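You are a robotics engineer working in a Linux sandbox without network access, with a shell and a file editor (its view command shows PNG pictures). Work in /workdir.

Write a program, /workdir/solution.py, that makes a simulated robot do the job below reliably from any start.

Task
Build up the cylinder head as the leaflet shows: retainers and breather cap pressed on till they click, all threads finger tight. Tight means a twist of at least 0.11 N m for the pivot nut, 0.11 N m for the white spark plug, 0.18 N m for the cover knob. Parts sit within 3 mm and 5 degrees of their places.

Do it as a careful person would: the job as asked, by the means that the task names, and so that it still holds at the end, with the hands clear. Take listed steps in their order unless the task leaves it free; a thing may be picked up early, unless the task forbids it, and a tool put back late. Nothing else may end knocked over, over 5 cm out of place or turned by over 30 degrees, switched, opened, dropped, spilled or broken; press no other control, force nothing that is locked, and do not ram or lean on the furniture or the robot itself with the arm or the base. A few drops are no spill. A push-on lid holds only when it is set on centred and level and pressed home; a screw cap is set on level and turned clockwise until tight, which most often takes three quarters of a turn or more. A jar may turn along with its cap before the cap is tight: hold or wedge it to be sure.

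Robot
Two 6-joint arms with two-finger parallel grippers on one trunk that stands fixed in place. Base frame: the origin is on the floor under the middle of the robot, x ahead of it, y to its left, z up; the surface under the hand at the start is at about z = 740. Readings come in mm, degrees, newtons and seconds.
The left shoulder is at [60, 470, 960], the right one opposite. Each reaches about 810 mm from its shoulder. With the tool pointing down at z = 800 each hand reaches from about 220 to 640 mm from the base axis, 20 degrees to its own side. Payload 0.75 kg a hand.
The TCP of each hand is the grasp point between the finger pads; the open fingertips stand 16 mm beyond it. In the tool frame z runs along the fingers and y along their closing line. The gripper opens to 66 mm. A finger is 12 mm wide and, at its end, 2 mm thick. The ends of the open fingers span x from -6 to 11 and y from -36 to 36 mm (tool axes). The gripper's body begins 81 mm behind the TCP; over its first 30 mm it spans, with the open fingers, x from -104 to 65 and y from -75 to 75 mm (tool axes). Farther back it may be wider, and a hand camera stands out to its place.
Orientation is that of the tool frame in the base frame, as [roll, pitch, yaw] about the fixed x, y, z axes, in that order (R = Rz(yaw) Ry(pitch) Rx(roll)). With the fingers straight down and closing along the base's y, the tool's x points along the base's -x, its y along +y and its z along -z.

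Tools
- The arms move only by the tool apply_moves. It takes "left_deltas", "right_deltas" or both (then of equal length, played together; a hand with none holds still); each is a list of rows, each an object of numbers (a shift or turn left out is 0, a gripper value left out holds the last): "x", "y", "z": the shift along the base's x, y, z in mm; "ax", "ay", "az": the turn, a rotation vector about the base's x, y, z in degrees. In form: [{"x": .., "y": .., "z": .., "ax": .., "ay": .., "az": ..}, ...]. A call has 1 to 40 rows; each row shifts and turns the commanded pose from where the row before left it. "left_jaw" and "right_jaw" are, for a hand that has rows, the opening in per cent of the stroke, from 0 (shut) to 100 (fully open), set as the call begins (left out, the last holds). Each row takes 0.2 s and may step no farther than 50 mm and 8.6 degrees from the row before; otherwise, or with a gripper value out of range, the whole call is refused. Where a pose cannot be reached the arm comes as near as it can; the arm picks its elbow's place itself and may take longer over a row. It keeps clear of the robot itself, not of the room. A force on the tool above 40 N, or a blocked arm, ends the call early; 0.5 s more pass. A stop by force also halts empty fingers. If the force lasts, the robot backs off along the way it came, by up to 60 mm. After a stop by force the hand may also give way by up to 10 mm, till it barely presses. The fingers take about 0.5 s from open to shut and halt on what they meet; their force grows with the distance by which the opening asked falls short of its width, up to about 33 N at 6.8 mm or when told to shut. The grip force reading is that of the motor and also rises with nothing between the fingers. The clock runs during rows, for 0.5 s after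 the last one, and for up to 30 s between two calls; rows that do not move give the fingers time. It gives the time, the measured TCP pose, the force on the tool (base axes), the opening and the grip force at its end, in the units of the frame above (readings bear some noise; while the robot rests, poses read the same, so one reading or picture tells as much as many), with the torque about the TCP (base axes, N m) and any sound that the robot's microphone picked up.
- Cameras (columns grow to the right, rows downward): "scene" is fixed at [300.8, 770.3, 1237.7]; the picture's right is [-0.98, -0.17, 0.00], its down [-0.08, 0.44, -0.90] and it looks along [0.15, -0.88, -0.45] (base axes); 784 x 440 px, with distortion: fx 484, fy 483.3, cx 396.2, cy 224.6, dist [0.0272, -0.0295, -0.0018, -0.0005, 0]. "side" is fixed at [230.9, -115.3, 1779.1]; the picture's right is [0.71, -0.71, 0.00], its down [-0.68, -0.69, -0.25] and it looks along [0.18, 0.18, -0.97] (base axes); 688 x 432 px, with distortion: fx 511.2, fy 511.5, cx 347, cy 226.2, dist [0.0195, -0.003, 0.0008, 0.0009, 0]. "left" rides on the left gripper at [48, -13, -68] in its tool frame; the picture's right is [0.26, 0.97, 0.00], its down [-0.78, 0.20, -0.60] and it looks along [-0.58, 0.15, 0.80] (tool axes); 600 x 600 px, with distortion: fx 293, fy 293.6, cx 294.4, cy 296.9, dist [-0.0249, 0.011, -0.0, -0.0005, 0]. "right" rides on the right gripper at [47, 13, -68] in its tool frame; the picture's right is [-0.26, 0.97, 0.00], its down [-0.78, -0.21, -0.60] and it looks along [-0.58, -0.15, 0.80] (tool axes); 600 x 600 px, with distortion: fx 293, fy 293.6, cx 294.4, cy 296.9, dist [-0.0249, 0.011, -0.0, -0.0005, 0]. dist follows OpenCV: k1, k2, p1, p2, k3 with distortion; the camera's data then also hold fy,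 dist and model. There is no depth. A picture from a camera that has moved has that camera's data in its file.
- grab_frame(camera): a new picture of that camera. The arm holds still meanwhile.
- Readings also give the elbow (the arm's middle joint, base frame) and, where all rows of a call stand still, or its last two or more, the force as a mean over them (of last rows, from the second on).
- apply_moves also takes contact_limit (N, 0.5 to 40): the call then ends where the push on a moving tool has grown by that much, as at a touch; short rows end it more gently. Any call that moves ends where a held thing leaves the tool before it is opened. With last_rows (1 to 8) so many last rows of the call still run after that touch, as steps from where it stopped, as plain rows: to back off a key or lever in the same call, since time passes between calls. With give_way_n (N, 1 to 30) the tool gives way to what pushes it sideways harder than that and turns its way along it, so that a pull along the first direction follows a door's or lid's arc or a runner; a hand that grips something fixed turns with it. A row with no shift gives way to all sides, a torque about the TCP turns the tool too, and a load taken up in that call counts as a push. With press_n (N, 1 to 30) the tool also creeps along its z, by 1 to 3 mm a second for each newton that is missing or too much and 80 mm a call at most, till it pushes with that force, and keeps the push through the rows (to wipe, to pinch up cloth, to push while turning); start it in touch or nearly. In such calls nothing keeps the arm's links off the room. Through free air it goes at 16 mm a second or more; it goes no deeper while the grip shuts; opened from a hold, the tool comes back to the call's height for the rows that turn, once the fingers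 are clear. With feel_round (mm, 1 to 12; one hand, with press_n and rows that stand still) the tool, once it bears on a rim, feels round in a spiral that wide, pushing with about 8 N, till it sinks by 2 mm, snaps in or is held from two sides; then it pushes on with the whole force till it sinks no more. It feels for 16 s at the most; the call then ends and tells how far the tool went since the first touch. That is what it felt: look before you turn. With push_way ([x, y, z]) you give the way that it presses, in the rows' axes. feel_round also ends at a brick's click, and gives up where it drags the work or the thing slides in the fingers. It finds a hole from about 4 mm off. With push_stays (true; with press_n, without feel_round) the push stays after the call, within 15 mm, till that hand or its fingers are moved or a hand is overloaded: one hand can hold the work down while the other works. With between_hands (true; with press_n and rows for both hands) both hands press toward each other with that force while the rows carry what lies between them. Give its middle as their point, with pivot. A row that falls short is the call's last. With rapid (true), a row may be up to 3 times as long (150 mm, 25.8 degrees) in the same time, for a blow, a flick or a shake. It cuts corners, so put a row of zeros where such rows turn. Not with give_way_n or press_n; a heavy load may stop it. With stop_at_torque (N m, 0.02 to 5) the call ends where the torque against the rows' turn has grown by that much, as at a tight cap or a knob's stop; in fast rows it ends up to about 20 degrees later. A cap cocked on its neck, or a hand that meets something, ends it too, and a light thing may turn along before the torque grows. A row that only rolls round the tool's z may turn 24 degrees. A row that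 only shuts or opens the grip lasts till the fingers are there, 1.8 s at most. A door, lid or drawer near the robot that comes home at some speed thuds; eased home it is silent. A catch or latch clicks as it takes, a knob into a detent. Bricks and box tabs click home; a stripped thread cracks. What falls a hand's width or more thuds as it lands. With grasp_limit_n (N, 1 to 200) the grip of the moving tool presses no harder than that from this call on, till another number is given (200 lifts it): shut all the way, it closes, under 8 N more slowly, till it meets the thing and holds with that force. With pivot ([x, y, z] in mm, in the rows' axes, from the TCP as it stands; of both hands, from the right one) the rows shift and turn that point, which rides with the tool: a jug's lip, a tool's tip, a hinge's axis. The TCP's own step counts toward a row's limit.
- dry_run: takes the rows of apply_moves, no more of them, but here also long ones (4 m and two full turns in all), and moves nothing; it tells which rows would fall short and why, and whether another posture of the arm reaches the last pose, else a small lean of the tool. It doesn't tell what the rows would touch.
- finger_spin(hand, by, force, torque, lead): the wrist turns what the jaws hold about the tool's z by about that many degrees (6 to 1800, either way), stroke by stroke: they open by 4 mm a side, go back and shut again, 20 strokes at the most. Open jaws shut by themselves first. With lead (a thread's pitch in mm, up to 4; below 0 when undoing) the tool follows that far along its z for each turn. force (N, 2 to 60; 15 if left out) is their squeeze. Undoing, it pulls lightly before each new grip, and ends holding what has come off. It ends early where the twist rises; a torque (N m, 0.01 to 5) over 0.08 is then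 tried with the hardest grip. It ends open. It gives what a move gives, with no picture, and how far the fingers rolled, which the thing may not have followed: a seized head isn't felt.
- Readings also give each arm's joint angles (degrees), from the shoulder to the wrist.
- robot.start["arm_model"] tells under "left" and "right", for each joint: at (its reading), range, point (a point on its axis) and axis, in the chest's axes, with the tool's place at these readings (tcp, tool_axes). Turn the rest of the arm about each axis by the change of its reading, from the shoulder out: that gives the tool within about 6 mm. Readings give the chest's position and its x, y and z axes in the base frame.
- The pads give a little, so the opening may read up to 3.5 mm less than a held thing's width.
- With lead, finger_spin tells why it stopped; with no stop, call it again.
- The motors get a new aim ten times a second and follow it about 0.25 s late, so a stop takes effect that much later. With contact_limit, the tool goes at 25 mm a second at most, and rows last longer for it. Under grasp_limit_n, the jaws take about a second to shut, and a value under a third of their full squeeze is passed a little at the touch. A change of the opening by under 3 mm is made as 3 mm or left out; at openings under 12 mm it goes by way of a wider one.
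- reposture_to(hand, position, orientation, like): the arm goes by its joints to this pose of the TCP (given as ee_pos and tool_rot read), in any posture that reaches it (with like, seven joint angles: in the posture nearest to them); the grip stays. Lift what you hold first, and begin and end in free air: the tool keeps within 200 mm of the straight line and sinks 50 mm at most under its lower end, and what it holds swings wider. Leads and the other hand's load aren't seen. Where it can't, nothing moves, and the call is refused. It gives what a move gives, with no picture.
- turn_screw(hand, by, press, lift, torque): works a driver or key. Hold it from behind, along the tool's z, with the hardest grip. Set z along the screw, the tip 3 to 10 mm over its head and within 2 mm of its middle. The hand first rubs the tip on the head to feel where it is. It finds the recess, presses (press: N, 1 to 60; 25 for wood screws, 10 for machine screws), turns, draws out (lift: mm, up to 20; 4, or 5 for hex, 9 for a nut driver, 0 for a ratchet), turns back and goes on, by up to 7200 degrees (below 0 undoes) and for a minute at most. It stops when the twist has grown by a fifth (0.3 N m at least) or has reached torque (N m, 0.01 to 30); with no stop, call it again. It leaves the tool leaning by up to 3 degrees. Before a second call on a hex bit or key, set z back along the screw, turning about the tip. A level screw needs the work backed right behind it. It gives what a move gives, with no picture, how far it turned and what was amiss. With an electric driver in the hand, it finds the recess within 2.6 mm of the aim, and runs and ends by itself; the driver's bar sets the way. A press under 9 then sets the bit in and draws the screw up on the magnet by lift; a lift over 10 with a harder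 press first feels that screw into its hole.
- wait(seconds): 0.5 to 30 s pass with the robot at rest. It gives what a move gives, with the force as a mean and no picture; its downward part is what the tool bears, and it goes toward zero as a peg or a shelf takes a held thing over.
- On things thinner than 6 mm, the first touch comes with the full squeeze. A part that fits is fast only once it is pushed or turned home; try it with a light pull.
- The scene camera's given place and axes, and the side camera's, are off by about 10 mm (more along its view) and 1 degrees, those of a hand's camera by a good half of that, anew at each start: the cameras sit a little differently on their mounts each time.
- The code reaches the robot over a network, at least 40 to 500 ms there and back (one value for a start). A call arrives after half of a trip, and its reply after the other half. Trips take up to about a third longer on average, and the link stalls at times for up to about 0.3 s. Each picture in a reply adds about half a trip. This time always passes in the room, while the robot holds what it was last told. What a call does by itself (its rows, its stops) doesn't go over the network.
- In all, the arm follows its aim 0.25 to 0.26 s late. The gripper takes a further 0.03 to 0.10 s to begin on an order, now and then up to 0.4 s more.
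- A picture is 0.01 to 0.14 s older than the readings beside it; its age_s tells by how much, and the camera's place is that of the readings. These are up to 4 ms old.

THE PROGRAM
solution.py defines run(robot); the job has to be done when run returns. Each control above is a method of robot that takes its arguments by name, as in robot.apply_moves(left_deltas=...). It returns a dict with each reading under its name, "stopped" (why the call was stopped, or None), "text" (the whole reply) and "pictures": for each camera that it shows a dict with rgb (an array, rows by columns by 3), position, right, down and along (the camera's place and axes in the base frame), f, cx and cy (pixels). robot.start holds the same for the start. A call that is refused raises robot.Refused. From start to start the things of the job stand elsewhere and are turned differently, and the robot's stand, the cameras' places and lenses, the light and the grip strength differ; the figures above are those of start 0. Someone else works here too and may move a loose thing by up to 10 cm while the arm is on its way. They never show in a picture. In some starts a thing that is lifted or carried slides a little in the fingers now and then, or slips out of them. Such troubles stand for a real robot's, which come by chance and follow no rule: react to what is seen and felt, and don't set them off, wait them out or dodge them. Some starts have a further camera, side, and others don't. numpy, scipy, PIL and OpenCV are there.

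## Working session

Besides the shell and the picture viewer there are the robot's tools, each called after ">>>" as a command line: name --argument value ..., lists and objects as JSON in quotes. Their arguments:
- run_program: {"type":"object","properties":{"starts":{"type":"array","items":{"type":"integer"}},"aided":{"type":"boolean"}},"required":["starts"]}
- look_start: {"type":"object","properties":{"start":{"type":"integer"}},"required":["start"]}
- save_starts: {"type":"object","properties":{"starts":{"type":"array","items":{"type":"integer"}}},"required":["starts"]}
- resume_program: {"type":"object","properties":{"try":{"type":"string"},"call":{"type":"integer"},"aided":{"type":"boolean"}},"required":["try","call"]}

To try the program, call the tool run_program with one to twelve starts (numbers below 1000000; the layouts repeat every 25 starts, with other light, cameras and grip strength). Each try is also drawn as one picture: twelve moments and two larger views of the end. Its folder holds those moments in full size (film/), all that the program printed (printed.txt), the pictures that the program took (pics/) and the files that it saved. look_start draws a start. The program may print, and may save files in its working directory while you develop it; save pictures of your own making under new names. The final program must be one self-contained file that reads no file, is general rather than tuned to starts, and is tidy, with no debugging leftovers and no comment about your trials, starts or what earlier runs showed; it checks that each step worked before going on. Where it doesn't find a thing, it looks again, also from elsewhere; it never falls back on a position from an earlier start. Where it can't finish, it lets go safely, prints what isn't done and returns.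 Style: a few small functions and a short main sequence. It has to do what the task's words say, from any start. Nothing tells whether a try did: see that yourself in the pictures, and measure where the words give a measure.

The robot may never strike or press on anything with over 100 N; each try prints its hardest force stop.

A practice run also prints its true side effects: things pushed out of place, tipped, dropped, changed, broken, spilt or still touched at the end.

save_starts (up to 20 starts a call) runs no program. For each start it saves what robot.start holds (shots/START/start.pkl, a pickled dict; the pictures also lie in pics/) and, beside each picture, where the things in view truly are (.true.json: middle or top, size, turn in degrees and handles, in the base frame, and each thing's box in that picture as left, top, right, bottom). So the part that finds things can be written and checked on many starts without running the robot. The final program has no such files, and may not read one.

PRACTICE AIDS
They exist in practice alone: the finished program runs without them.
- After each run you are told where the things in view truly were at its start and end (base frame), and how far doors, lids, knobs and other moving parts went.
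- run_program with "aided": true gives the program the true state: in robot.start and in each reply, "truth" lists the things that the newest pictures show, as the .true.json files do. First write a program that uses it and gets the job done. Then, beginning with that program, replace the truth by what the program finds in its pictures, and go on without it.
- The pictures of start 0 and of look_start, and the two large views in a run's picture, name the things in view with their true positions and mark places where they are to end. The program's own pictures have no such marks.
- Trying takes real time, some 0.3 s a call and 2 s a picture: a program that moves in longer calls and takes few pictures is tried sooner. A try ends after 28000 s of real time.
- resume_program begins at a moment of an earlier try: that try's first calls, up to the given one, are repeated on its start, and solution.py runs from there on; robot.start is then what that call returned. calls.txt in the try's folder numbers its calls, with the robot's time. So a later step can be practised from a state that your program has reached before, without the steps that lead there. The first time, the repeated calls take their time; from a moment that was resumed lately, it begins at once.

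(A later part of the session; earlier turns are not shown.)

```bash
cd /workdir; cat src/geom.py src/sight.py
```

```text
import itertools
from functools import cached_property

import cv2
import numpy as np
from numpy.linalg import inv, norm
from scipy.spatial import ConvexHull
from scipy.spatial.transform import Rotation

# ---------------------------------------------------------------- geometry

X, Y, Z = np.eye(3)


def unit(v):
    return np.asarray(v, float) / (norm(v, axis=-1, keepdims=True) + 1e-12)


def turn(degrees):
    """Rotation matrix of a rotation vector."""
    return cv2.Rodrigues(np.radians(np.asarray(degrees, float)))[0]


def turn_vector(rotation):
    return np.degrees(cv2.Rodrigues(np.ascontiguousarray(rotation[:3, :3]))[0].ravel())


def angle(a, b):
    return np.degrees(np.arccos(np.clip(unit(a) @ unit(b), -1, 1)))


def bearing(v):
    return np.degrees(np.arctan2(v[1], v[0]))


def pose(place=(0, 0, 0), rotation=np.eye(3)):
    frame = np.eye(4)
    frame[:3, :3], frame[:3, 3] = rotation, place
    return frame


def nudge(x):
    return pose(x[:3], turn(x[3:6]))


def apply(frame, points):
    return np.asarray(points, float) @ frame[:3, :3].T + frame[:3, 3]


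def about(point, degrees):
    """The motion that turns round a point."""
    return pose(point, turn(degrees)) @ pose(-np.asarray(point, float))


def ring(radius, z, centre=(0, 0), sides=24):
    t = np.arange(sides) * 2 * np.pi / sides
    return np.c_[centre[0] + radius * np.cos(t), centre[1] + radius * np.sin(t), np.full(sides, z)]


def plate(size, radius, z, centre=(0, 0)):
    """Corners of a rectangle with rounded corners."""
    steps = np.linspace(0, 90, 5 if radius else 1)
    t = np.radians(np.concatenate([steps + 90 * k for k in range(4)]))
    corners = np.repeat([(1, 1), (-1, 1), (-1, -1), (1, -1)], len(steps), 0)
    xy = centre + corners * (np.array(size) / 2 - radius) + radius * np.c_[np.cos(t), np.sin(t)]
    return np.c_[xy, np.full(len(t), z)]


def prism(outline, top):
    return np.vstack([outline, outline * (1, 1, 0) + top * Z])


def post(radius, bottom, top, centre=(0, 0), sides=24):
    return prism(ring(radius, bottom, centre, sides), top)


def faces(corners):
    """Bounding planes of the convex hull."""
    return np.unique(ConvexHull(corners).equations.round(5), axis=0)


def depth_outside(solids, points):
    """How far each point is, at the least, from the nearest solid; negative inside."""
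    return np.min([(points @ s[:, :3].T + s[:, 3]).max(-1) for s in solids], 0)


def behind(solid, eye, points):
    """Which points the solid hides from the eye."""
    rate = (points - eye) @ solid[:, :3].T
    t = -(solid[:, :3] @ eye + solid[:, 3]) / np.where(rate == 0, 1e-9, rate)
    enter, leave = np.where(rate < 0, t, 0).max(1), np.where(rate >= 0, t, 9).min(1)
    return (enter < leave) & (enter < 1.0002)


def moved(solids, frame):
    back = inv(frame)
    return [solid @ back for solid in solids]


def scatter(triangles, area):
    """About one point for each `area` of the triangles, with the number of its triangle."""
    total = np.cumsum(norm(np.cross(*(triangles[:, 1:] - triangles[:, :1]).transpose(1, 0, 2)), axis=1) / 2)
    for n, i in enumerate(np.searchsorted(total, np.arange(area / 2, total[-1], area))):
        a, b = sorted((n * 0.7549 % 1, n * 0.5698 % 1))
        yield i, (a, b - a, 1 - b) @ triangles[i]


class Shape:
    """Convex solids with rims and printed lines on them, sampled along their edges."""

    SMOOTH, SHARP, PRINTED = range(3)

    def __init__(self, solids, rims=(), prints=(), lines=(), step=2.0):
        self.solids = [faces(corners) for corners in solids]
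        self.corners = np.vstack([*solids, *lines])
        self.step, rows, skin = step, [], []
        for owner, corners in enumerate(solids):
            hull = ConvexHull(corners)
            skin += [np.r_[p, hull.equations[i, :3], owner] for i, p in scatter(corners[hull.simplices], 2 * step ** 2)]
            for i, k in itertools.product(range(len(hull.simplices)), range(3)):
                j = hull.neighbors[i, k]
                n1, n2 = hull.equations[[i, j], :3]
                if i < j and n1 @ n2 < 0.9999:
                    ends = corners[np.delete(hull.simplices[i], k)]
                    rows += self._sample(*ends, n1, n2, n1 @ n2 < 0.8, owner)
        for kind, loops in ((self.SHARP, rims), (self.PRINTED, prints)):
            for loop in loops:
                up = unit(np.cross(loop[1] - loop[0], loop[2] - loop[1]))
                for a, b in zip(loop, np.roll(loop, -1, 0)):
                    rows += self._sample(a + 0.1 * up, b + 0.1 * up, up, up, kind, -1)
        for a, b in lines:
            rows += self._sample(a, b, Z, -Z, self.SHARP, -1)
        self.rows, self.skin = np.array(rows), np.array(skin)

    def _sample(self, a, b, n1, n2, kind, owner):
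        count = max(1, round(norm(b - a) / self.step))
        return [np.r_[a + (b - a) * (k + 0.5) / count, unit(b - a), n1, n2, kind, owner] for k in range(count)]

    def _unhidden(self, rows, eye):
        for owner, solid in enumerate(self.solids):
            rows = rows[(rows[:, -1] == owner) | ~behind(solid, eye, rows[:, :3])]
        return rows

    def edges(self, eye):
        """Points, directions and kinds of the edges that show from the eye."""
        rows = self.rows
        f1, f2 = (((eye - rows[:, :3]) * rows[:, k:k + 3]).sum(1) > 0 for k in (6, 9))
        rows = self._unhidden(rows[(f1 != f2) | (f1 & (rows[:, 12] != self.SMOOTH))], eye)
        return rows[:, :3], rows[:, 3:6], rows[:, 12] == self.PRINTED

    def surface(self, eye):
        """Points of the surface that shows from the eye, the area that each shows, and its solid."""
        rows = self._unhidden(self.skin[((eye - self.skin[:, :3]) * self.skin[:, 3:6]).sum(1) > 0], eye)
        return rows[:, :3], 2 * self.step ** 2 * (unit(eye - rows[:, :3]) * rows[:, 3:6]).sum(1), rows[:, 6].astype(int)
from geom import *

# ---------------------------------------------------------------- pictures

BINS = 8


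class Picture:
    """A camera frame. `blind` holds the solids, in the camera's frame, that block its view."""

    def __init__(self, data):
        self.rgb = np.ascontiguousarray(data["rgb"])
        self.focal = np.array([data["f"], data.get("fy", data["f"])])
        self.centre = np.array([data["cx"], data["cy"]])
        self.dist = np.array(data.get("dist", np.zeros(5)), float)
        u, _, v = np.linalg.svd(np.c_[data["right"], data["down"], data["along"]])
        self.pose = pose(data["position"], u @ v)
        self.blind = []

    def pixels(self, points):
        """Pixels of points given in the camera's frame."""
        xy = np.clip(points[..., :2] / np.maximum(points[..., 2:], 1), -1.8, 1.8)
        x, y = xy[..., :1], xy[..., 1:]
        k1, k2, p1, p2, k3 = self.dist
        r = x * x + y * y
        skew = np.concatenate([2 * p1 * x * y + p2 * (r + 2 * x * x), p1 * (r + 2 * y * y) + 2 * p2 * x * y], -1)
        return (xy * (1 + r * (k1 + r * (k2 + r * k3))) + skew) * self.focal + self.centre

    def shows(self, points):
        uv = self.pixels(points)
        seen = (points[:, 2] > 15) & (uv > 4).all(1) & (uv < np.array(self.rgb.shape[1::-1]) - 5).all(1)
        for solid in self.blind:
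            seen[seen] = ~behind(solid, np.zeros(3), points[seen])
        return seen

    def outline(self, shape, frame):
        """The visible edges of a shape that stands at `frame` before the camera."""
        points, ways, printed = shape.edges(inv(frame)[:3, 3])
        seen = self.shows(apply(frame, points))
        points, ways = points[seen], ways[seen]
        uv = self.pixels(apply(frame, points))
        along = unit(self.pixels(apply(frame, points + 0.1 * ways)) - uv)
        return points, uv, along, printed[seen]

    @cached_property
    def tone(self):
        return 16 * np.sqrt(cv2.GaussianBlur(self.rgb.astype(np.float32), (0, 0), 0.8) + 4)

    @cached_property
    def chamfer(self):
        """For each direction, the distance from every pixel to the nearest edge that runs that way."""
        smooth = cv2.GaussianBlur(self.tone, (0, 0), 0.7)
        dx, dy = (cv2.Sobel(smooth, cv2.CV_16S, *d) for d in ((1, 0), (0, 1)))
        size = np.hypot(dx, dy)
        low = max(14.0, 3 * float(np.median(size.max(2))))
        edge = cv2.Canny(dx, dy, low, 1.5 * low, L2gradient=True) > 0
        slope = np.take_along_axis(np.arctan2(dx, -dy), size.argmax(2)[..., None], 2)[..., 0] * BINS / np.pi
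        off = [np.abs((slope - k + BINS / 2) % BINS - BINS / 2) for k in range(BINS)]
        return np.array([cv2.distanceTransform(np.uint8(~edge | (o > 0.9)), cv2.DIST_L2, 3) for o in off])

    def misfit(self, uv, along):
        """Distance from each pixel to an edge of the given direction."""
        way = np.rint(np.arctan2(along[:, 1], along[:, 0]) * BINS / np.pi).astype(int) % BINS
        u, v = (np.clip(np.rint(uv[..., k]).astype(int), 0, self.rgb.shape[1 - k] - 1) for k in (0, 1))
        return self.chamfer[way, v, u]

    def crossings(self, uv, along, printed, window):
        """Offsets and strengths of the four clearest edges on a line across each point."""
        s = np.arange(-window - 3, window + 3.1, 0.5)
        line = uv[:, None] + s[:, None] * (along @ [[0, -1], [1, 0]])[:, None]
        tone = sum(sample(self.tone, line + k * along[:, None]) for k in (-1, 0, 1)) / 3
        step = norm(tone[:, 8:-4] - tone[:, 4:-8], axis=2) / 3.4
        white = cv2.GaussianBlur(tone[..., 0] + tone[..., 2], (7, 1), 1.2)
        left, mid, right = white[:, :-12], white[:, 6:-6], white[:, 12:]
        ridge = np.where(mid - np.maximum(left, right) > 4, (2 * mid - left - right) / 8, 0)
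        r = np.where(printed[:, None], ridge, step)
        peaks = np.where((r[:, 1:-1] > r[:, :-2]) & (r[:, 1:-1] >= r[:, 2:]) & (r[:, 1:-1] > 2), r[:, 1:-1], 0)
        i = np.argsort(-peaks, 1)[:, :4]
        a, b, c = (np.take_along_axis(r, i + k, 1) for k in range(3))
        shift = np.clip((a - c) / (2 * np.minimum(a - 2 * b + c, -1e-6)), -0.5, 0.5)
        return s[i + 7] + shift / 2, np.minimum(np.take_along_axis(peaks, i, 1) / 12, 1)


def sample(image, uv):
    return cv2.remap(image, np.float32(uv), None, cv2.INTER_LINEAR, borderMode=cv2.BORDER_REPLICATE)


def linearise(views, place, x):
    """For each view the visible edge points, and how they move in the picture with x."""
    frames = [place(x + 1e-3 * e) for e in np.eye(len(x))]
    for k, ((picture, shape), frame) in enumerate(zip(views, place(x))):
        points, uv, along, printed = picture.outline(shape, frame)
        if len(points):
            rate = np.stack([picture.pixels(apply(f[k], points)) - uv for f in frames], -1) / 1e-3
            yield picture, uv, along, printed, rate


def search(views, place, x, scales, seed=0):
    """Annealed random search for the x that lays the shapes' edges on the pictures' edges."""
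    rng, cloud = np.random.default_rng(seed), None
    found = list(linearise(views, place, x))
    for scale in scales:
        if cloud is None:
            cloud = rng.normal(size=(6000, len(x)))
        else:
            cloud = cloud[rng.integers(len(cloud), size=(3, 2000))]
            cloud = cloud[0] + (cloud[1] - cloud[2]) * rng.uniform(0, 0.7, (2000, 1)) ** 2
        cost = (cloud ** 2).sum(1) / 400
        for picture, uv, along, _, rate in found:
            few = slice(None, None, 1 + len(uv) // 250)
            guess = uv[few] + np.einsum("pij,nj->npi", rate[few], cloud - x)
            cost += np.minimum(picture.misfit(guess, along[few]) / scale, 1).mean(1) / len(found)
        cloud = cloud[np.argsort(cost)[:120]]
    return cloud[0]


def fit(views, place, x, windows):
    """Fit x, which is standard normal beforehand, so that each (picture, shape) agrees at place(x).

    Returns x, its information matrix and the share of the edges that were found.
    """
    information, share = np.eye(len(x)), 0
    for window in windows:
        sigma, rows = max(0.7, 0.3 * window), []
        for picture, uv, along, printed, rate in linearise(views, place, x):
            across = np.einsum("pi,pij->pj", along @ [[0, -1], [1, 0]], rate)
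            rows.append((across, *picture.crossings(uv, along, printed, window)))
        if not rows:
            break
        rate, offset, strength = (np.vstack(column) for column in zip(*rows))
        step = np.zeros(len(x))
        for _ in range(8):
            error = offset - (rate @ step)[:, None]
            weight = strength * np.exp(-0.5 * (error / sigma) ** 2)
            weight /= weight.sum(1, keepdims=True) + 0.1
            gain = rate.T / (2 * sigma) ** 2
            information = gain * weight.sum(1) @ rate + np.eye(len(x))
            step += np.linalg.solve(information, gain @ (weight * error).sum(1) - x - step)
        x, share = x + step, (weight.sum(1) > 0.4).mean()
    return x, information, share
```

```bash
cd /workdir; cat src/world.py src/kin.py
```

```text
from sight import *

# ---------------------------------------------------------------- the work
# Work frame: the origin is on the board under the middle of the head, x points to the leaflet.

BOARD_SIZE, BOARD_MIDDLE, BOARD_THICK = (309, 721), (-30.1, 0), 10
TABLE_HEIGHT = 740
SIDES = (20, -20)


BLOCKS = [(BOARD_SIZE, BOARD_MIDDLE, 0, 0), ((32.6, 82.6), (80.3, 175.5), 4, 29.5),
          ((39.7, 90.9), (82.5, -176.3), 4, 21), ((34.4, 34.4), (18.2, -165.6), 4, 11.3),
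          ((159.5, 163.5), (0, 0), 5, 11), ((8, 120), (-52.5, -165), 0, 8), ((8, 120), (-97.5, -165), 0, 8)]
ENGINE = prism(plate((141.6, 100.4), 18.5, 11), 90)
LEAFLET = prism(plate((1, 420), 0, -10, (192, 0)), 300) + np.outer(np.repeat((0, 150), 4), X)
TABLE = prism(plate((3000, 3000), 0, -500), -BOARD_THICK)


def fixtures():
    """The board with its print, the holders and the bare head."""
    solids = [prism(plate(size, radius, 0 if top else -BOARD_THICK, middle), top) for size, middle, radius, top in BLOCKS]
    solids += [ENGINE, prism(plate((98, 94), 18.5, 90, (18, 0)), 98), post(7.4, 98, 118, (18, 0))]
    for y in SIDES:
        solids += [post(5.5, 98, 128, (18, y)), post(3.8, 128, 147, (18, y)), post(2.6, 104, 127, (-4, y))]
    rims = [ring(11.6, 98, (-54.2, 0)), ring(7.9, 98, (-54.2, 0)), plate((77.2, 71.5), 7.4, 104, (18, 0)),
            ring(7.2, 21, (82.5, -150.6)), ring(3.1, 21, (82.5, -205.8)), ring(4.7, 11.3, (18.2, -165.6))]
    prints = [ring(13.9, 0, (x, y)) for x in (-125, -65) for y in (150, 200)]
    prints += [ring(11.8, 0, (x, 270.1)) for x in (-124.7, -65)]
    prints += [plate((66.8, 25.3), 5, 0, (3.5, y)) for y in (150, 200)]
    prints += [plate((167.2, 172.2), 5, 0), plate((107.2, 104.2), 5, 0, (-15.2, -285.7))]
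    return Shape(solids, rims, prints, step=4)


def floor_height(xy):
    """The height of what a thing would rest on there."""
    height = np.full(xy.shape[:-1], -float(BOARD_THICK))
    for size, middle, _, top in BLOCKS:
        height[(np.abs(xy[..., 0] - middle[0]) < size[0] / 2) & (np.abs(xy[..., 1] - middle[1]) < size[1] / 2)] = top
    return height


BLUE, YELLOW, RED, BLACK, WHITE, STEEL = range(6)
BOARD_COLOUR = np.float32([0.5, 0.72, 0.637])


def backdrop(picture, solids):
    """Masks of the pixels that should show bare board and bare table."""
    height, width = picture.rgb.shape[:2]
    grid = np.float32(np.mgrid[1.5:width:4, 1.5:height:4].T)
    matrix = np.vstack([np.c_[np.diag(picture.focal), picture.centre], Z])
    rays = np.c_[cv2.undistortPoints(grid.reshape(-1, 1, 2), matrix, picture.dist)[:, 0], np.ones(grid.size // 2)]
    rays, eye = rays @ picture.pose[:3, :3].T, picture.pose[:3, 3]
    top, low = (eye + rays * ((eye[2] - z) / np.maximum(-rays[:, 2:], 1e-3)) for z in (0.5, -BOARD_THICK))
    free = (rays[:, 2] < -0.2) & (low[:, 0] > -230) & (np.abs(low[:, :2]) < (290, 520)).all(1)
    for solid in solids + moved(picture.blind, picture.pose):
        free[free] = ~behind(solid, eye, top[free])
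    board = floor_height(top) >= 0
    masks = free & board, free & ~board & (floor_height(low) < 0)
    return [cv2.resize(np.float32(m).reshape(grid.shape[:2]), (width, height)) > 0.99 for m in masks]


def tints(picture, solids):
    """How much each pixel looks like each of the parts' colours, from -1 to 1, and where the ground is bare."""
    board, table = backdrop(picture, solids)
    rgb = cv2.GaussianBlur(np.float32(picture.rgb), (0, 0), 1) + 4
    green = rgb[..., 1] > 1.2 * rgb[..., 0]
    green &= board if (green & board).sum() > 500 else green
    colour = np.log(rgb * BOARD_COLOUR / (np.median(rgb[green], 0) if green.any() else 150 * BOARD_COLOUR))
    red, blue = colour[..., 0] - colour[..., 1], colour[..., 2] - colour[..., 1]
    odd = colour - board[..., None] * np.log(BOARD_COLOUR)
    off_hue = np.hypot(odd[..., 0] - odd[..., 1], odd[..., 2] - odd[..., 1])
    bare, light = board | table, 0
    for blur, spread in ((25, 1.0), (12, 0.3), (8, 0.15)):
        weight = np.float32(bare * np.exp(-(off_hue / 0.12) ** 2 - ((odd[..., 1] - light) / spread) ** 2))
        total, count = (cv2.blur(cv2.blur(a, (3 * blur, 3 * blur)), (3 * blur, 3 * blur)) for a in (weight * odd[..., 1], weight))
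        light = (total + 0.01 * light) / (count + 0.01)
    shade = colour[..., 1] - light
    maps = [cv2.dilate((blue - 0.15) / 0.1, np.ones((3, 3))), np.minimum((-blue - 0.3) / 0.12, (0.5 - red) / 0.1),
            (red - 0.5) / 0.2, bare * np.minimum((-shade - 0.65) / 0.25, (red + 0.25) / 0.08),
            bare * np.minimum((shade - np.where(board, -0.2, 0.03)) / 0.1, (0.22 - np.hypot(red, blue)) / 0.08),
            bare * np.maximum(np.maximum(off_hue / 0.12, np.abs(odd[..., 1] - light) / 0.17) - 1, -0.6)]
    return np.clip(maps, -1, 1), bare


def find_board(pictures):
    """The rough pose of the work frame in the base frame, from the board's green."""
    grid = np.dstack([*np.mgrid[0:1000:8, -1000:1000:8], np.full((125, 250), TABLE_HEIGHT + BOARD_THICK)])
    green, seen = np.zeros((2, *grid.shape[:2]), np.float32)
    for picture in pictures:
        points = apply(inv(picture.pose), grid)
        r, g, b = sample(cv2.blur(np.float32(picture.rgb), (3, 3)), picture.pixels(points)).transpose(2, 0, 1) + 4
        shown = picture.shows(points.reshape(-1, 3)).reshape(seen.shape)
        green += shown * (g > 1.27 * r) * (g > b) * (b > 0.7 * g)
        seen += shown * (g > 0.4 * np.percentile(picture.rgb, 90))
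    vote, fits = green / np.maximum(np.maximum(seen, green), 1), []
    for yaw in np.arange(-30, 30.1, 1.5):
        cells = np.dstack(np.mgrid[-440:441:8, -440:441:8]) @ turn(yaw * Z)[:2, :2]
        inside = (np.abs(cells - BOARD_MIDDLE) < np.divide(BOARD_SIZE, 2)).all(2) & (np.abs(cells) > 80).any(2)
        score = cv2.filter2D(vote, -1, np.float32(inside), borderType=cv2.BORDER_CONSTANT)
        score = cv2.GaussianBlur(score, (0, 0), 2)
        fits.append((score.max(), yaw, grid.reshape(-1, 3)[score.argmax()]))
    score, yaw, place = max(fits, key=lambda found: found[0] * (1 - (found[1] / 100) ** 2))
    return pose(place, turn(yaw * Z)) if score > 300 else None
from world import *

# ---------------------------------------------------------------- the arms' build

UPPER, FORE, HAND, BEND = 305.86, 300.0, 199.7, 11.236
LIMITS = np.array([(-170, 170), (-100, 66), (16, 170), (-165, 165), (-100, 121), (-170, 170)])
DOWN = np.diag([-1.0, 1, -1])
STROKE = 66.0
FINGER_TIP = np.array([(-1.32, -0.1, 14.7), (8.43, 0.04, 15), (8.28, 1.9, 15), (-1.3, 1.9, 14.7)])
FINGER_ROOT = np.array([(-13.83, 3.4, -20), (15.03, 3.85, -20), (15.3, 17.28, -20), (-13.8, 17.3, -20)])


def forward(q):
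    """The tool's pose, from the shoulder, at these joint angles."""
    waist = turn(q[0] * Z)
    fore = waist @ turn((q[1] + q[2]) * Y)
    tool = fore @ turn(q[3] * Z) @ turn(q[4] * Y) @ turn(q[5] * Z)
    return pose(UPPER * waist @ turn((q[1] + BEND) * Y) @ Z + FORE * fore @ Z + HAND * tool @ Z, tool)


def inverse(tool, near):
    """Joint angles for a pose from the shoulder, the wrist most like `near`; None beyond reach."""
    wrist = tool[:3, 3] - HAND * tool[:3, 2]
    cosine = (wrist @ wrist - UPPER ** 2 - FORE ** 2) / (2 * UPPER * FORE)
    if abs(cosine) > 1:
        return None
    elbow = np.arccos(cosine)
    lean = np.degrees(np.arctan2(FORE * np.sin(elbow), UPPER + FORE * cosine))
    q = [bearing(wrist), angle(wrist, Z) - lean - BEND, np.degrees(elbow) + BEND]
    m = (turn(q[0] * Z) @ turn((q[1] + q[2]) * Y)).T @ tool[:3, :3]
    ways = [np.r_[q, bearing(s * m[:2, 2]), s * angle(m[:, 2], Z), bearing((-s * m[2, 0], s * m[2, 1]))]
            for s in (1, -1)]
    return min(ways, key=lambda way: np.abs(way - near)[3:5].sum())


def fingers(gap, length=1.0, margin=0.0):
    """Corners of both fingers; `length` 1 reaches 35 mm back from the tips."""
    corners = np.vstack([FINGER_TIP, FINGER_TIP + length * (FINGER_ROOT - FINGER_TIP)])
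    corners = corners + margin * np.array([(-1, -1, 1), (1, -1, 1), (1, 1, 1), (-1, 1, 1)] * 2)
    return [(corners + gap / 2 * Y) * (1, s, 1) for s in (1, -1)]


def finger_outline(gap):
    pairs = ((0, 4), (0, 1), (2, 6))
    return Shape([], lines=[finger[[a, b]] for finger in fingers(gap, 0.9) for a, b in pairs], step=1.0)


class Calibration:
    """Kalman filter of what one arm's readings leave out.

    State: the work's place and turn (4), the camera's seat (6), steady (6) and passing (6) joint errors.
    """

    PRIOR = np.r_[25, 25, 3, 3, 5, 5, 8, 0.7, 0.7, 0.7, 1.5, 1, 1, 3, 2.5, 4, np.zeros(6)]
    PLAY = np.array([0.1, 0.12, 0.12, 0.25, 0.25, 0.3])

    def __init__(self, work, mount):
        self.work, self.mount, self.q = work, mount, None
        self.state, self.spread = np.zeros(22), np.diag(self.PRIOR ** 2)

    def base(self, state=None):
        """The shoulder's pose in the work frame."""
        s = self.state if state is None else state
        return inv(self.work @ pose(s[:3], turn(s[3] * Z)))

    def offset(self, state=None):
        s = self.state if state is None else state
        return s[10:16] + s[16:]

    def tool(self, q, state=None):
        return self.base(state) @ forward(q + self.offset(state))

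    def seat(self, state=None):
        return self.mount @ nudge((self.state if state is None else state)[4:10])

    def travel(self, q):
        """The passing errors fade as the joints move."""
        way = 1e3 if self.q is None else np.abs(q - self.q) + 0.1 * np.abs(q - self.q).max()
        keep = np.r_[np.ones(16), np.exp(-(way + 0.3) / 12) * np.ones(6)]
        self.q, self.state = q, self.state * keep
        self.spread = keep[:, None] * self.spread * keep + np.diag((1 - keep ** 2) * np.r_[np.zeros(16), self.PLAY] ** 2)

    def learn(self, picture, shape, frame_of, least=0.65):
        """Correct the state from a shape that stands at frame_of(state) before the camera."""
        root = np.linalg.cholesky(self.spread + 1e-9 * np.eye(22))
        views, x = [(picture, shape)], np.zeros(22)

        def place(x):
            return [frame_of(self.state + root @ x)]

        found = list(linearise(views, place, x))
        if not found or len(found[0][1]) < 40:
            return 0
        doubt = np.median(norm(found[0][4], axis=(1, 2)))
        for attempt in range(4 if doubt > 4 else 1):
            if doubt > 4:
                x = search(views, place, x, np.geomspace(doubt, 3, int(doubt ** 0.4) + 7), attempt)
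            x, information, share = fit(views, place, x, (7, 4, 2, 2))
            if share > least:
                break
        self.debug = doubt, x @ x, len(found[0][1])
        if share > least:
            self.state, self.spread = self.state + root @ x, root @ inv(information) @ root.T
        return share
```

```bash
cd /workdir; cat src/arm.py src/parts.py src/plan.py
```

```text
from kin import *

# ---------------------------------------------------------------- moving and looking

SLACK = np.array([0.22, 0.6, 0.42, 0.08, 0.05, 0.17])
STIFFNESS = np.array([43, 265, 227, 10, 37, 10])
JOG = np.array([0, 0, 0, 0, 0, 3])  # a brief roll makes the arm take up the smallest of steps
PAD = np.array([3.5, 0, 10])


class Setback(Exception):
    """A step went otherwise than planned."""


def sag(q):
    return np.array([0, -norm(forward(q)[:2, 3]) / 445, -0.6 * np.sin(np.radians(q[1] + q[2])), 0, 0, 0])


def box_points(low, high, step):
    axes = [np.linspace(a, b, max(2, round((b - a) / step) + 1)) for a, b in zip(low, high)]
    return np.array(list(itertools.product(*axes)))


BODY = np.vstack([box_points((-30, -75, -111), (30, 75, -81), 25), box_points((-106, -25, -130), (-30, 25, -81), 25),
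                  box_points((30, -35, -100), (68, 35, -62), 25), box_points((-35, -35, -230), (35, 35, -130), 35)])


def hand_points(gap):
    """Points all over the gripper, in the tool's frame."""
    rings = [finger[4:] for length in (0, 0.15, 0.3, 0.5, 0.75, 1, 1.4, 1.9) for finger in fingers(gap, length)]
    return np.vstack([BODY, *rings, *[(r + np.roll(r, 1, 0)) / 2 for r in rings]])


class Arm:
    def __init__(self, robot, side, work, scene):
        self.robot, self.side, self.scene, start = robot, side, scene, robot.start
        self.shoulder = np.round(np.add(start["chest position"], start["arm_model"][side]["point"][1]))
        self.q, self.held = np.array([0, 0, 90, 0, 90, 0]), None
        self.read(start)
        self.aim, self.bias, self.command = self.q, np.zeros(6), None
        mount = inv(pose(self.shoulder) @ forward(self.q)) @ Picture(start["pictures"][side]).pose
        self.cal = Calibration(pose(-self.shoulder) @ work, mount)

    def read(self, reply):
        roll, pitch, yaw = reply[self.side + "_tool_rot"]
        tool = pose(reply[self.side + "_ee_pos"] - self.shoulder, turn(yaw * Z) @ turn(pitch * Y) @ turn(roll * X))
        told = np.array(reply[self.side + "_joint angles"])[[0, 1, 3, 4, 5, 6]]
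        told = told * ((-1, 1, 1, -1, 1, -1) if self.side == "left" else 1)
        q = inverse(tool, told)
        self.q = told if q is None or np.abs(q - told).max() > 0.5 else q
        self.gap, self.reply = reply[self.side + "_finger_gap"], reply

    @property
    def tool(self):
        return self.cal.tool(self.q)

    def joints(self, tool, near=None):
        """The readings at which the tool truly has this pose; None if it can't."""
        q = inverse(inv(self.cal.base()) @ tool, np.zeros(6) if near is None else near)
        if q is None:
            return None
        q = q - self.cal.offset()
        return q if ((LIMITS[:, 0] < q) & (q < LIMITS[:, 1])).all() else None

    def call(self, name, **arguments):
        self.read(getattr(self.robot, name)(**arguments))
        return self.reply

    def anchor(self):
        """Moves are relative to a commanded pose that no reading shows; this sets it to a known one."""
        self.aim, self.command = self.q, forward(self.q + sag(self.q))
        turns = Rotation.from_matrix(self.command[:3, :3]).as_euler("xyz", degrees=True)
        self.call("reposture_to", hand=self.side, position=list(self.command[:3, 3] + self.shoulder),
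                  orientation=list(turns), like=self.reply[self.side + "_joint angles"])

    def move(self, path, pace=1.0, rest=1, jaw=None, push=np.zeros(6), learn=0.4, jog=True, **options):
        """Run through joint targets, leading each joint by its friction's slack, and at last by `push`.

        The share `learn` of what the joints then fall short is put down to sag and not to a touch.
        """
        here, aims, step = self.q, [self.aim], np.zeros(6)
        for n, q in enumerate(path):
            q = q + push * (n == len(path) - 1)
            step, first = np.sign(q - here) * (np.abs(q - here) > 0.04), aims[-1]
            last = q + step * SLACK
            way = inv(forward(first)) @ forward(last)
            count = int(max(norm(way[:3, 3]) / 36, np.abs(last - first).sum() / 14, norm(turn_vector(way)) / 6.5) / pace) + 1
            aims += [first + (last - first) * (k + 1) / count for k in range(count)]
            here = q
        if jog and path and np.abs(aims[-1] - aims[-2]).max() < 2 and not push.any():
            aims.insert(-1, aims[-1] + JOG)
        poses = [self.command] + [forward(q + sag(q) + self.bias) for q in aims[1:]]
        steps = [np.r_[(b - a)[:3, 3], turn_vector(b @ inv(a))] for a, b in zip(poses, poses[1:])]
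        rows = [dict(zip(("x", "y", "z", "ax", "ay", "az"), map(float, row))) for row in steps] + [{}] * rest
        if jaw is not None:
            options[self.side + "_jaw"] = float(np.clip(100 * jaw / STROKE, 0, 100))
        for k in range(0, len(rows), 40):
            if self.call("apply_moves", **{self.side + "_deltas": rows[k:k + 40]}, **options)["stopped"]:
                self.aim, self.command = self.q - sag(self.q), forward(self.q)
                return False
        self.aim, self.command = aims[-1], poses[-1]
        if path and not push.any():
            self.bias = np.clip(self.bias + learn * np.clip(here - self.q, -1, 1), -1, 1)
        return True

    def lean_on(self, force, point):
        """How far each joint must be aimed beyond its place for a point of the tool to push with this force."""
        here = apply(self.tool, point)
        levers = [(apply(self.cal.tool(self.q + np.degrees(1e-3) * e), point) - here) for e in np.eye(6)]
        return np.degrees(np.array(levers) @ force / STIFFNESS)

    def steer(self, goal, point=PAD, leeway=1.0):
        """Joint targets that bring a point of the tool to its place, sparing the large, sticky joints."""
        def miss(q):
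            tool = self.cal.tool(q)
            return np.r_[apply(tool, point) - apply(goal, point), turn_vector(tool @ inv(goal))] / (0.2, 0.2, leeway / 2, 0.6, 0.6, 0.6)

        exact, options = self.line(goal, goal, self.q)[-1], []
        rate = np.transpose([(miss(exact + 0.1 * e) - miss(exact)) * 10 for e in np.eye(6)])
        for large in itertools.product((False, True), repeat=3):
            free = np.r_[large, True, True, True]
            q = np.where(free, exact, self.q)
            q[free] -= np.linalg.solve(rate[:, free].T @ rate[:, free] + np.eye(free.sum()) / 4, rate[:, free].T @ rate @ (q - exact))
            options.append((norm(rate @ (q - exact)) ** 2 + free @ (5, 2, 8, 0, 0, 0), q))
        return min(options, key=lambda option: option[0])[1]

    def line(self, start, goal, near):
        """Joint targets along the straight way between two poses."""
        shift, spin = (goal - start)[:3, 3], turn_vector(goal @ inv(start))
        count, path = int(max(norm(shift) / 20, norm(spin) / 6)) + 1, []
        for t in np.arange(1, count + 1) / count:
            near = self.joints(pose(start[:3, 3] + t * shift, turn(t * spin) @ start[:3, :3]), near)
            if near is None:
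                raise Setback("a pose is out of reach")
            path.append(near)
        return path

    def glide(self, goal, **options):
        return self.move(self.line(self.tool, goal, self.q), **options)

    def settle(self, goal, point=PAD, within=(0.6, 1.0), tries=5):
        """Small corrections till a point of the tool is that near, sideways and in height, to where it should be."""
        for _ in range(tries):
            miss = apply(goal, point) - apply(self.tool, point)
            if norm(miss[:2]) < within[0] and abs(miss[2]) < within[1]:
                return True
            self.move([self.steer(goal, point, within[1])])
        return False

    def rise(self, height, **options):
        """Straight up, making sure that the hand does get there."""
        goal = pose(height * Z) @ self.tool
        for _ in range(4):
            self.glide(goal, learn=0, **options)
            if (goal - self.tool)[2, 3] < 7:
                return
        raise Setback("the hand does not come free")

    def grip(self, gap, **options):
        self.move([], rest=5 if options else 3, jaw=gap, **options)

    def points(self, gap=None):
        points = hand_points(self.gap if gap is None else gap)
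        return points if self.held is None else np.vstack([points, apply(self.hold, self.held.kind.shape.corners)])

    def raised(self, q, rise):
        """Joints with the wrist that much higher, and drawn in where the reach ends."""
        wrist = forward(q)[:3, 3] - HAND * forward(q)[:3, 2] + rise * Z
        out = norm(wrist[:2])
        wrist[:2] *= min(out - 0.25 * rise, np.sqrt(max(590 ** 2 - wrist[2] ** 2, 0))) / out
        high = inverse(pose(wrist + HAND * forward(q)[:3, 2], forward(q)[:3, :3]), q)
        return np.r_[high[:3], q[3], np.clip(q[4] + (q - high)[1:3].sum() * (abs(q[3]) < 45), *LIMITS[4]), q[5]]

    def travel(self, goal, jaw=None):
        """Go to joint angles by the lowest way that keeps clear of the room."""
        points, solids = self.points(max(self.gap, jaw or 0)), self.scene.obstacles(self.held)

        def room(q):
            return depth_outside(solids, apply(self.cal.tool(q), points)).min()

        if room(self.q) < 6:
            self.rise(45)
        need = max(1, min(20, room(self.q) - 4, room(goal) - 4))
        rises = sorted(itertools.product((0, 40, 80, 130, 190, 260), repeat=2), key=sum)
        for up, down in rises:
            path = [self.raised(self.q, up)] * (up > 0) + [self.raised(goal, down)] * (down > 0) + [goal]
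            legs = zip([self.q] + path, path)
            if all(room(a + t * (b - a)) > need for a, b in legs for t in np.linspace(0, 1, int(np.abs(b - a).max() / 2) + 2)):
                if self.move(path, jaw=jaw, rest=2, learn=0.2):
                    return
                raise Setback("the arm was stopped on its way: " + self.reply["stopped"])
        raise Setback("no free way")

    def snap(self):
        picture = Picture(self.robot.grab_frame(camera=self.side)["pictures"][self.side])
        q = inverse(pose(-self.shoulder) @ picture.pose @ inv(self.cal.mount), self.q)
        if q is not None and np.abs(q - self.q).max() < 2:
            self.q = q
        self.cal.travel(self.q)
        return picture

    def look(self, fit_fingers=False):
        """A picture whose pose, in the work frame, is fitted to the fixtures in it."""
        picture, cal = self.snap(), self.cal
        if fit_fingers:
            picture.finger_share = cal.learn(picture, finger_outline(self.gap), lambda s: inv(cal.seat(s)), 0.82)
        picture.fingers = moved([faces(f) for f in fingers(self.gap, 2.2, 0.5)], inv(cal.seat()))
        picture.blind = list(picture.fingers)
        if self.held is not None:
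            picture.blind += moved(self.held.kind.shape.solids, inv(cal.seat()) @ self.hold)
        picture.share = cal.learn(picture, self.scene.fixtures, lambda s: inv(cal.tool(self.q, s) @ cal.seat(s)))
        picture.pose, picture.blind = self.tool @ cal.seat(), picture.fingers
        return picture
from arm import *

# ---------------------------------------------------------------- the parts
# A part's frame has its origin in the middle of its underside.


class Kind:
    """`turns`: how often in a full turn it looks the same. `grips`: (middle, bearing, width) of each grip."""

    def __init__(self, name, pieces, grips, rims=(), turns=24, step=1.0):
        self.name, self.grips, self.turns = name, grips, turns
        self.shape = Shape([corners for corners, _ in pieces], rims, step=step)
        self.tints = np.array([tint for _, tint in pieces])
        self.middle = (self.shape.corners.min(0) + self.shape.corners.max(0)) / 2


def hexagon(across, bottom, top):
    return post(across / 3 ** 0.5, bottom, top, sides=6)


def lathe(*profile):
    return np.vstack([ring(radius, z) for radius, z in profile])


def band(outer, inner, top):
    """A flat loop as convex pieces."""
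    pairs = zip(outer, inner, np.roll(outer, 1, 0), np.roll(inner, 1, 0))
    return [prism(np.array(corners), top) for corners in pairs]


SPRING = Kind("valve spring", [(post(9.8, 0, 22), BLUE)], [((0, 0, 16), 0, 19.5)], [ring(7.3, 22)])
RETAINER = Kind("spring retainer", [(post(10.2, 0, 7), BLACK)], [((0, 0, 6.3), 0, 20.4)], [ring(4.2, 7)])
ROD = Kind("push rod", [(lathe((1, 0), (2.6, 0.8), (3.5, 2.5), (3.5, 91.5), (2.6, 93.2), (1, 94)), STEEL)], [((0, 0, 85), 0, 7)])
ROCKER = Kind("rocker arm", [(prism(np.vstack([ring(7.7, 0, (24, 0)), ring(8.7, 0), ring(5.5, 0, (-22, 0))]), 10), STEEL),
                             (post(5, 10, 12.5, (24, 0)), STEEL)],
              [((9, 0, 6.5), heading, 16.6) for heading in (0, 180)], [ring(4.5, 10)], turns=1)
NUT = Kind("pivot nut", [(hexagon(13, 1.5, 13), YELLOW), (post(8, 0, 1.5), YELLOW)], [((0, 0, 8.5), 0, 13)], [ring(4.5, 13)], turns=6)
PLUG = Kind("spark plug", [(post(6, 0, 16), STEEL), (post(9.5, 16, 24), STEEL), (hexagon(21, 24, 34), STEEL),
                           (post(6.2, 34, 70), WHITE), (post(2.5, 70, 77), STEEL)], [((0, 0, 46), 0, 12.4)], turns=6)
GASKET = Kind("gasket", [(piece, YELLOW) for piece in band(plate((98, 94), 18, 0), plate((80, 76), 9, 0), 4)],
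              [((x, y, 6.3), heading, 9) for x in range(-28, 29, 14) for y in (-42.5, 42.5) for heading in (0, 180)], turns=2, step=2)
COVER = Kind("rocker cover", [(prism(plate((98, 94), 18, 0), 4), RED), (prism(plate((82, 78), 11, 4), 52), RED),
                              (prism(plate((67, 35), 8, 52, (7, 0)), 65), RED)],
             [((0, 0, 60), heading, 35) for heading in (0, 180)], [ring(3.5, 65), ring(4.7, 65, (28, 0))], turns=1, step=2)
KNOB = Kind("cover knob", [(post(3, 0, 56), STEEL), (post(6.5, 56, 62), BLACK), (post(13.3, 62, 76), BLACK)], [((0, 0, 69), 0, 26)])
CAP = Kind("breather cap", [(post(4.4, 0, 9), BLACK), (post(9, 9, 24), YELLOW)], [((0, 0, 17), 0, 18)])


class Part:
    def __init__(self, kind, goal):
        self.kind, self.goal, self.pose, self.done = kind, pose(goal), None, False


class Scene:
    def __init__(self):
        self.fixtures, self.leaflet = fixtures(), faces(LEAFLET)
        goals = [(SPRING, (-4, 96)), (RETAINER, (-4, 118.5)), (ROD, (42, 38)), (ROCKER, (18, 128)), (NUT, (18, 138))]
        self.parts = [Part(kind, (x, y, z)) for kind, (x, z) in goals for y in SIDES]
        self.parts += [Part(PLUG, (-54.2, 0, 82)), Part(GASKET, (18, 0, 98)), Part(COVER, (18, 0, 102)),
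                       Part(KNOB, (18, 0, 111)), Part(CAP, (46, 0, 158))]

    def obstacles(self, *but):
        solids = [*self.fixtures.solids, self.leaflet, faces(TABLE)]
        for part in self.parts:
            if part.pose is not None and part not in but:
                solids += moved(part.kind.shape.solids, part.pose)
        return solids
from parts import *

# ---------------------------------------------------------------- choosing grips

OPENING = 12


def grip_frame(middle, heading, lean):
    """The tool's pose in a part's frame; with a positive lean the camera hangs lower."""
    return pose(middle, turn(heading * Z) @ turn(-lean * Y) @ DOWN) @ pose(-PAD)


def spun(frame, count):
    return [frame @ pose(rotation=turn(360 * k / count * Z)) for k in range(count)]


def lifted(frame, height):
    return pose(height * Z) @ frame


def strain(arm, tool):
    """How awkward a pose is for the arm."""
    q = arm.joints(tool)
    if q is None or arm.joints(lifted(tool, 40), q) is None or (abs(q[4]) < 14 and abs(q[3]) > 12):
        return np.inf
    return (max(0, 48 - q[2]) / 14) ** 2 + (q[3] / 70) ** 2 + (q[5] / 130) ** 4 + (angle(tool[:3, 2], -Z) / 22) ** 2


def cramp(tool, gap, solids):
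    """How near the hand comes to things on its way down to this pose."""
    points = apply(tool, hand_points(gap))
    room = np.min([depth_outside(solids, points + height * Z) for height in (0, 8, 20, 40)], 0)
    body, finger = room[:len(BODY)].min(), room[len(BODY):].min()
    side = depth_outside(solids, points + 5 * Z).min()
    return np.inf if body < 4 or finger < 0.3 else 8 / body + 6 / max(side, 0.1)


def nearby(solids, point, reach=260):
    return [solid for solid in solids if depth_outside([solid], point[None])[0] < reach]


def best_pose(arm, tools, gap, solids, extra=lambda tool: 0):
    """The cost and number of the best of these poses."""
    costs = [strain(arm, tool) + extra(tool) for tool in tools]
    best = np.inf, None
    for k in np.argsort(costs):
        if costs[k] >= best[0]:
            break
        best = min(best, (costs[k] + cramp(tools[k], gap, solids), k), key=lambda found: found[0])
    return best


def vantage(arm, point, distance, leans=(0, 12, 24, 36), headings=range(-180, 180, 20)):
    """The cost and the joint angles of a good view of a point, past the fingers."""
    spot = apply(arm.cal.seat(), distance * unit((0, -0.36, 1)))
    tools = [grip_frame(point, heading, lean) @ pose(PAD - spot) for heading in headings for lean in leans]
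    cost, k = best_pose(arm, tools, STROKE, arm.scene.obstacles(), lambda tool: tool[0, 0] + 1)
    return cost, arm.joints(tools[k]) if cost < np.inf else None
```

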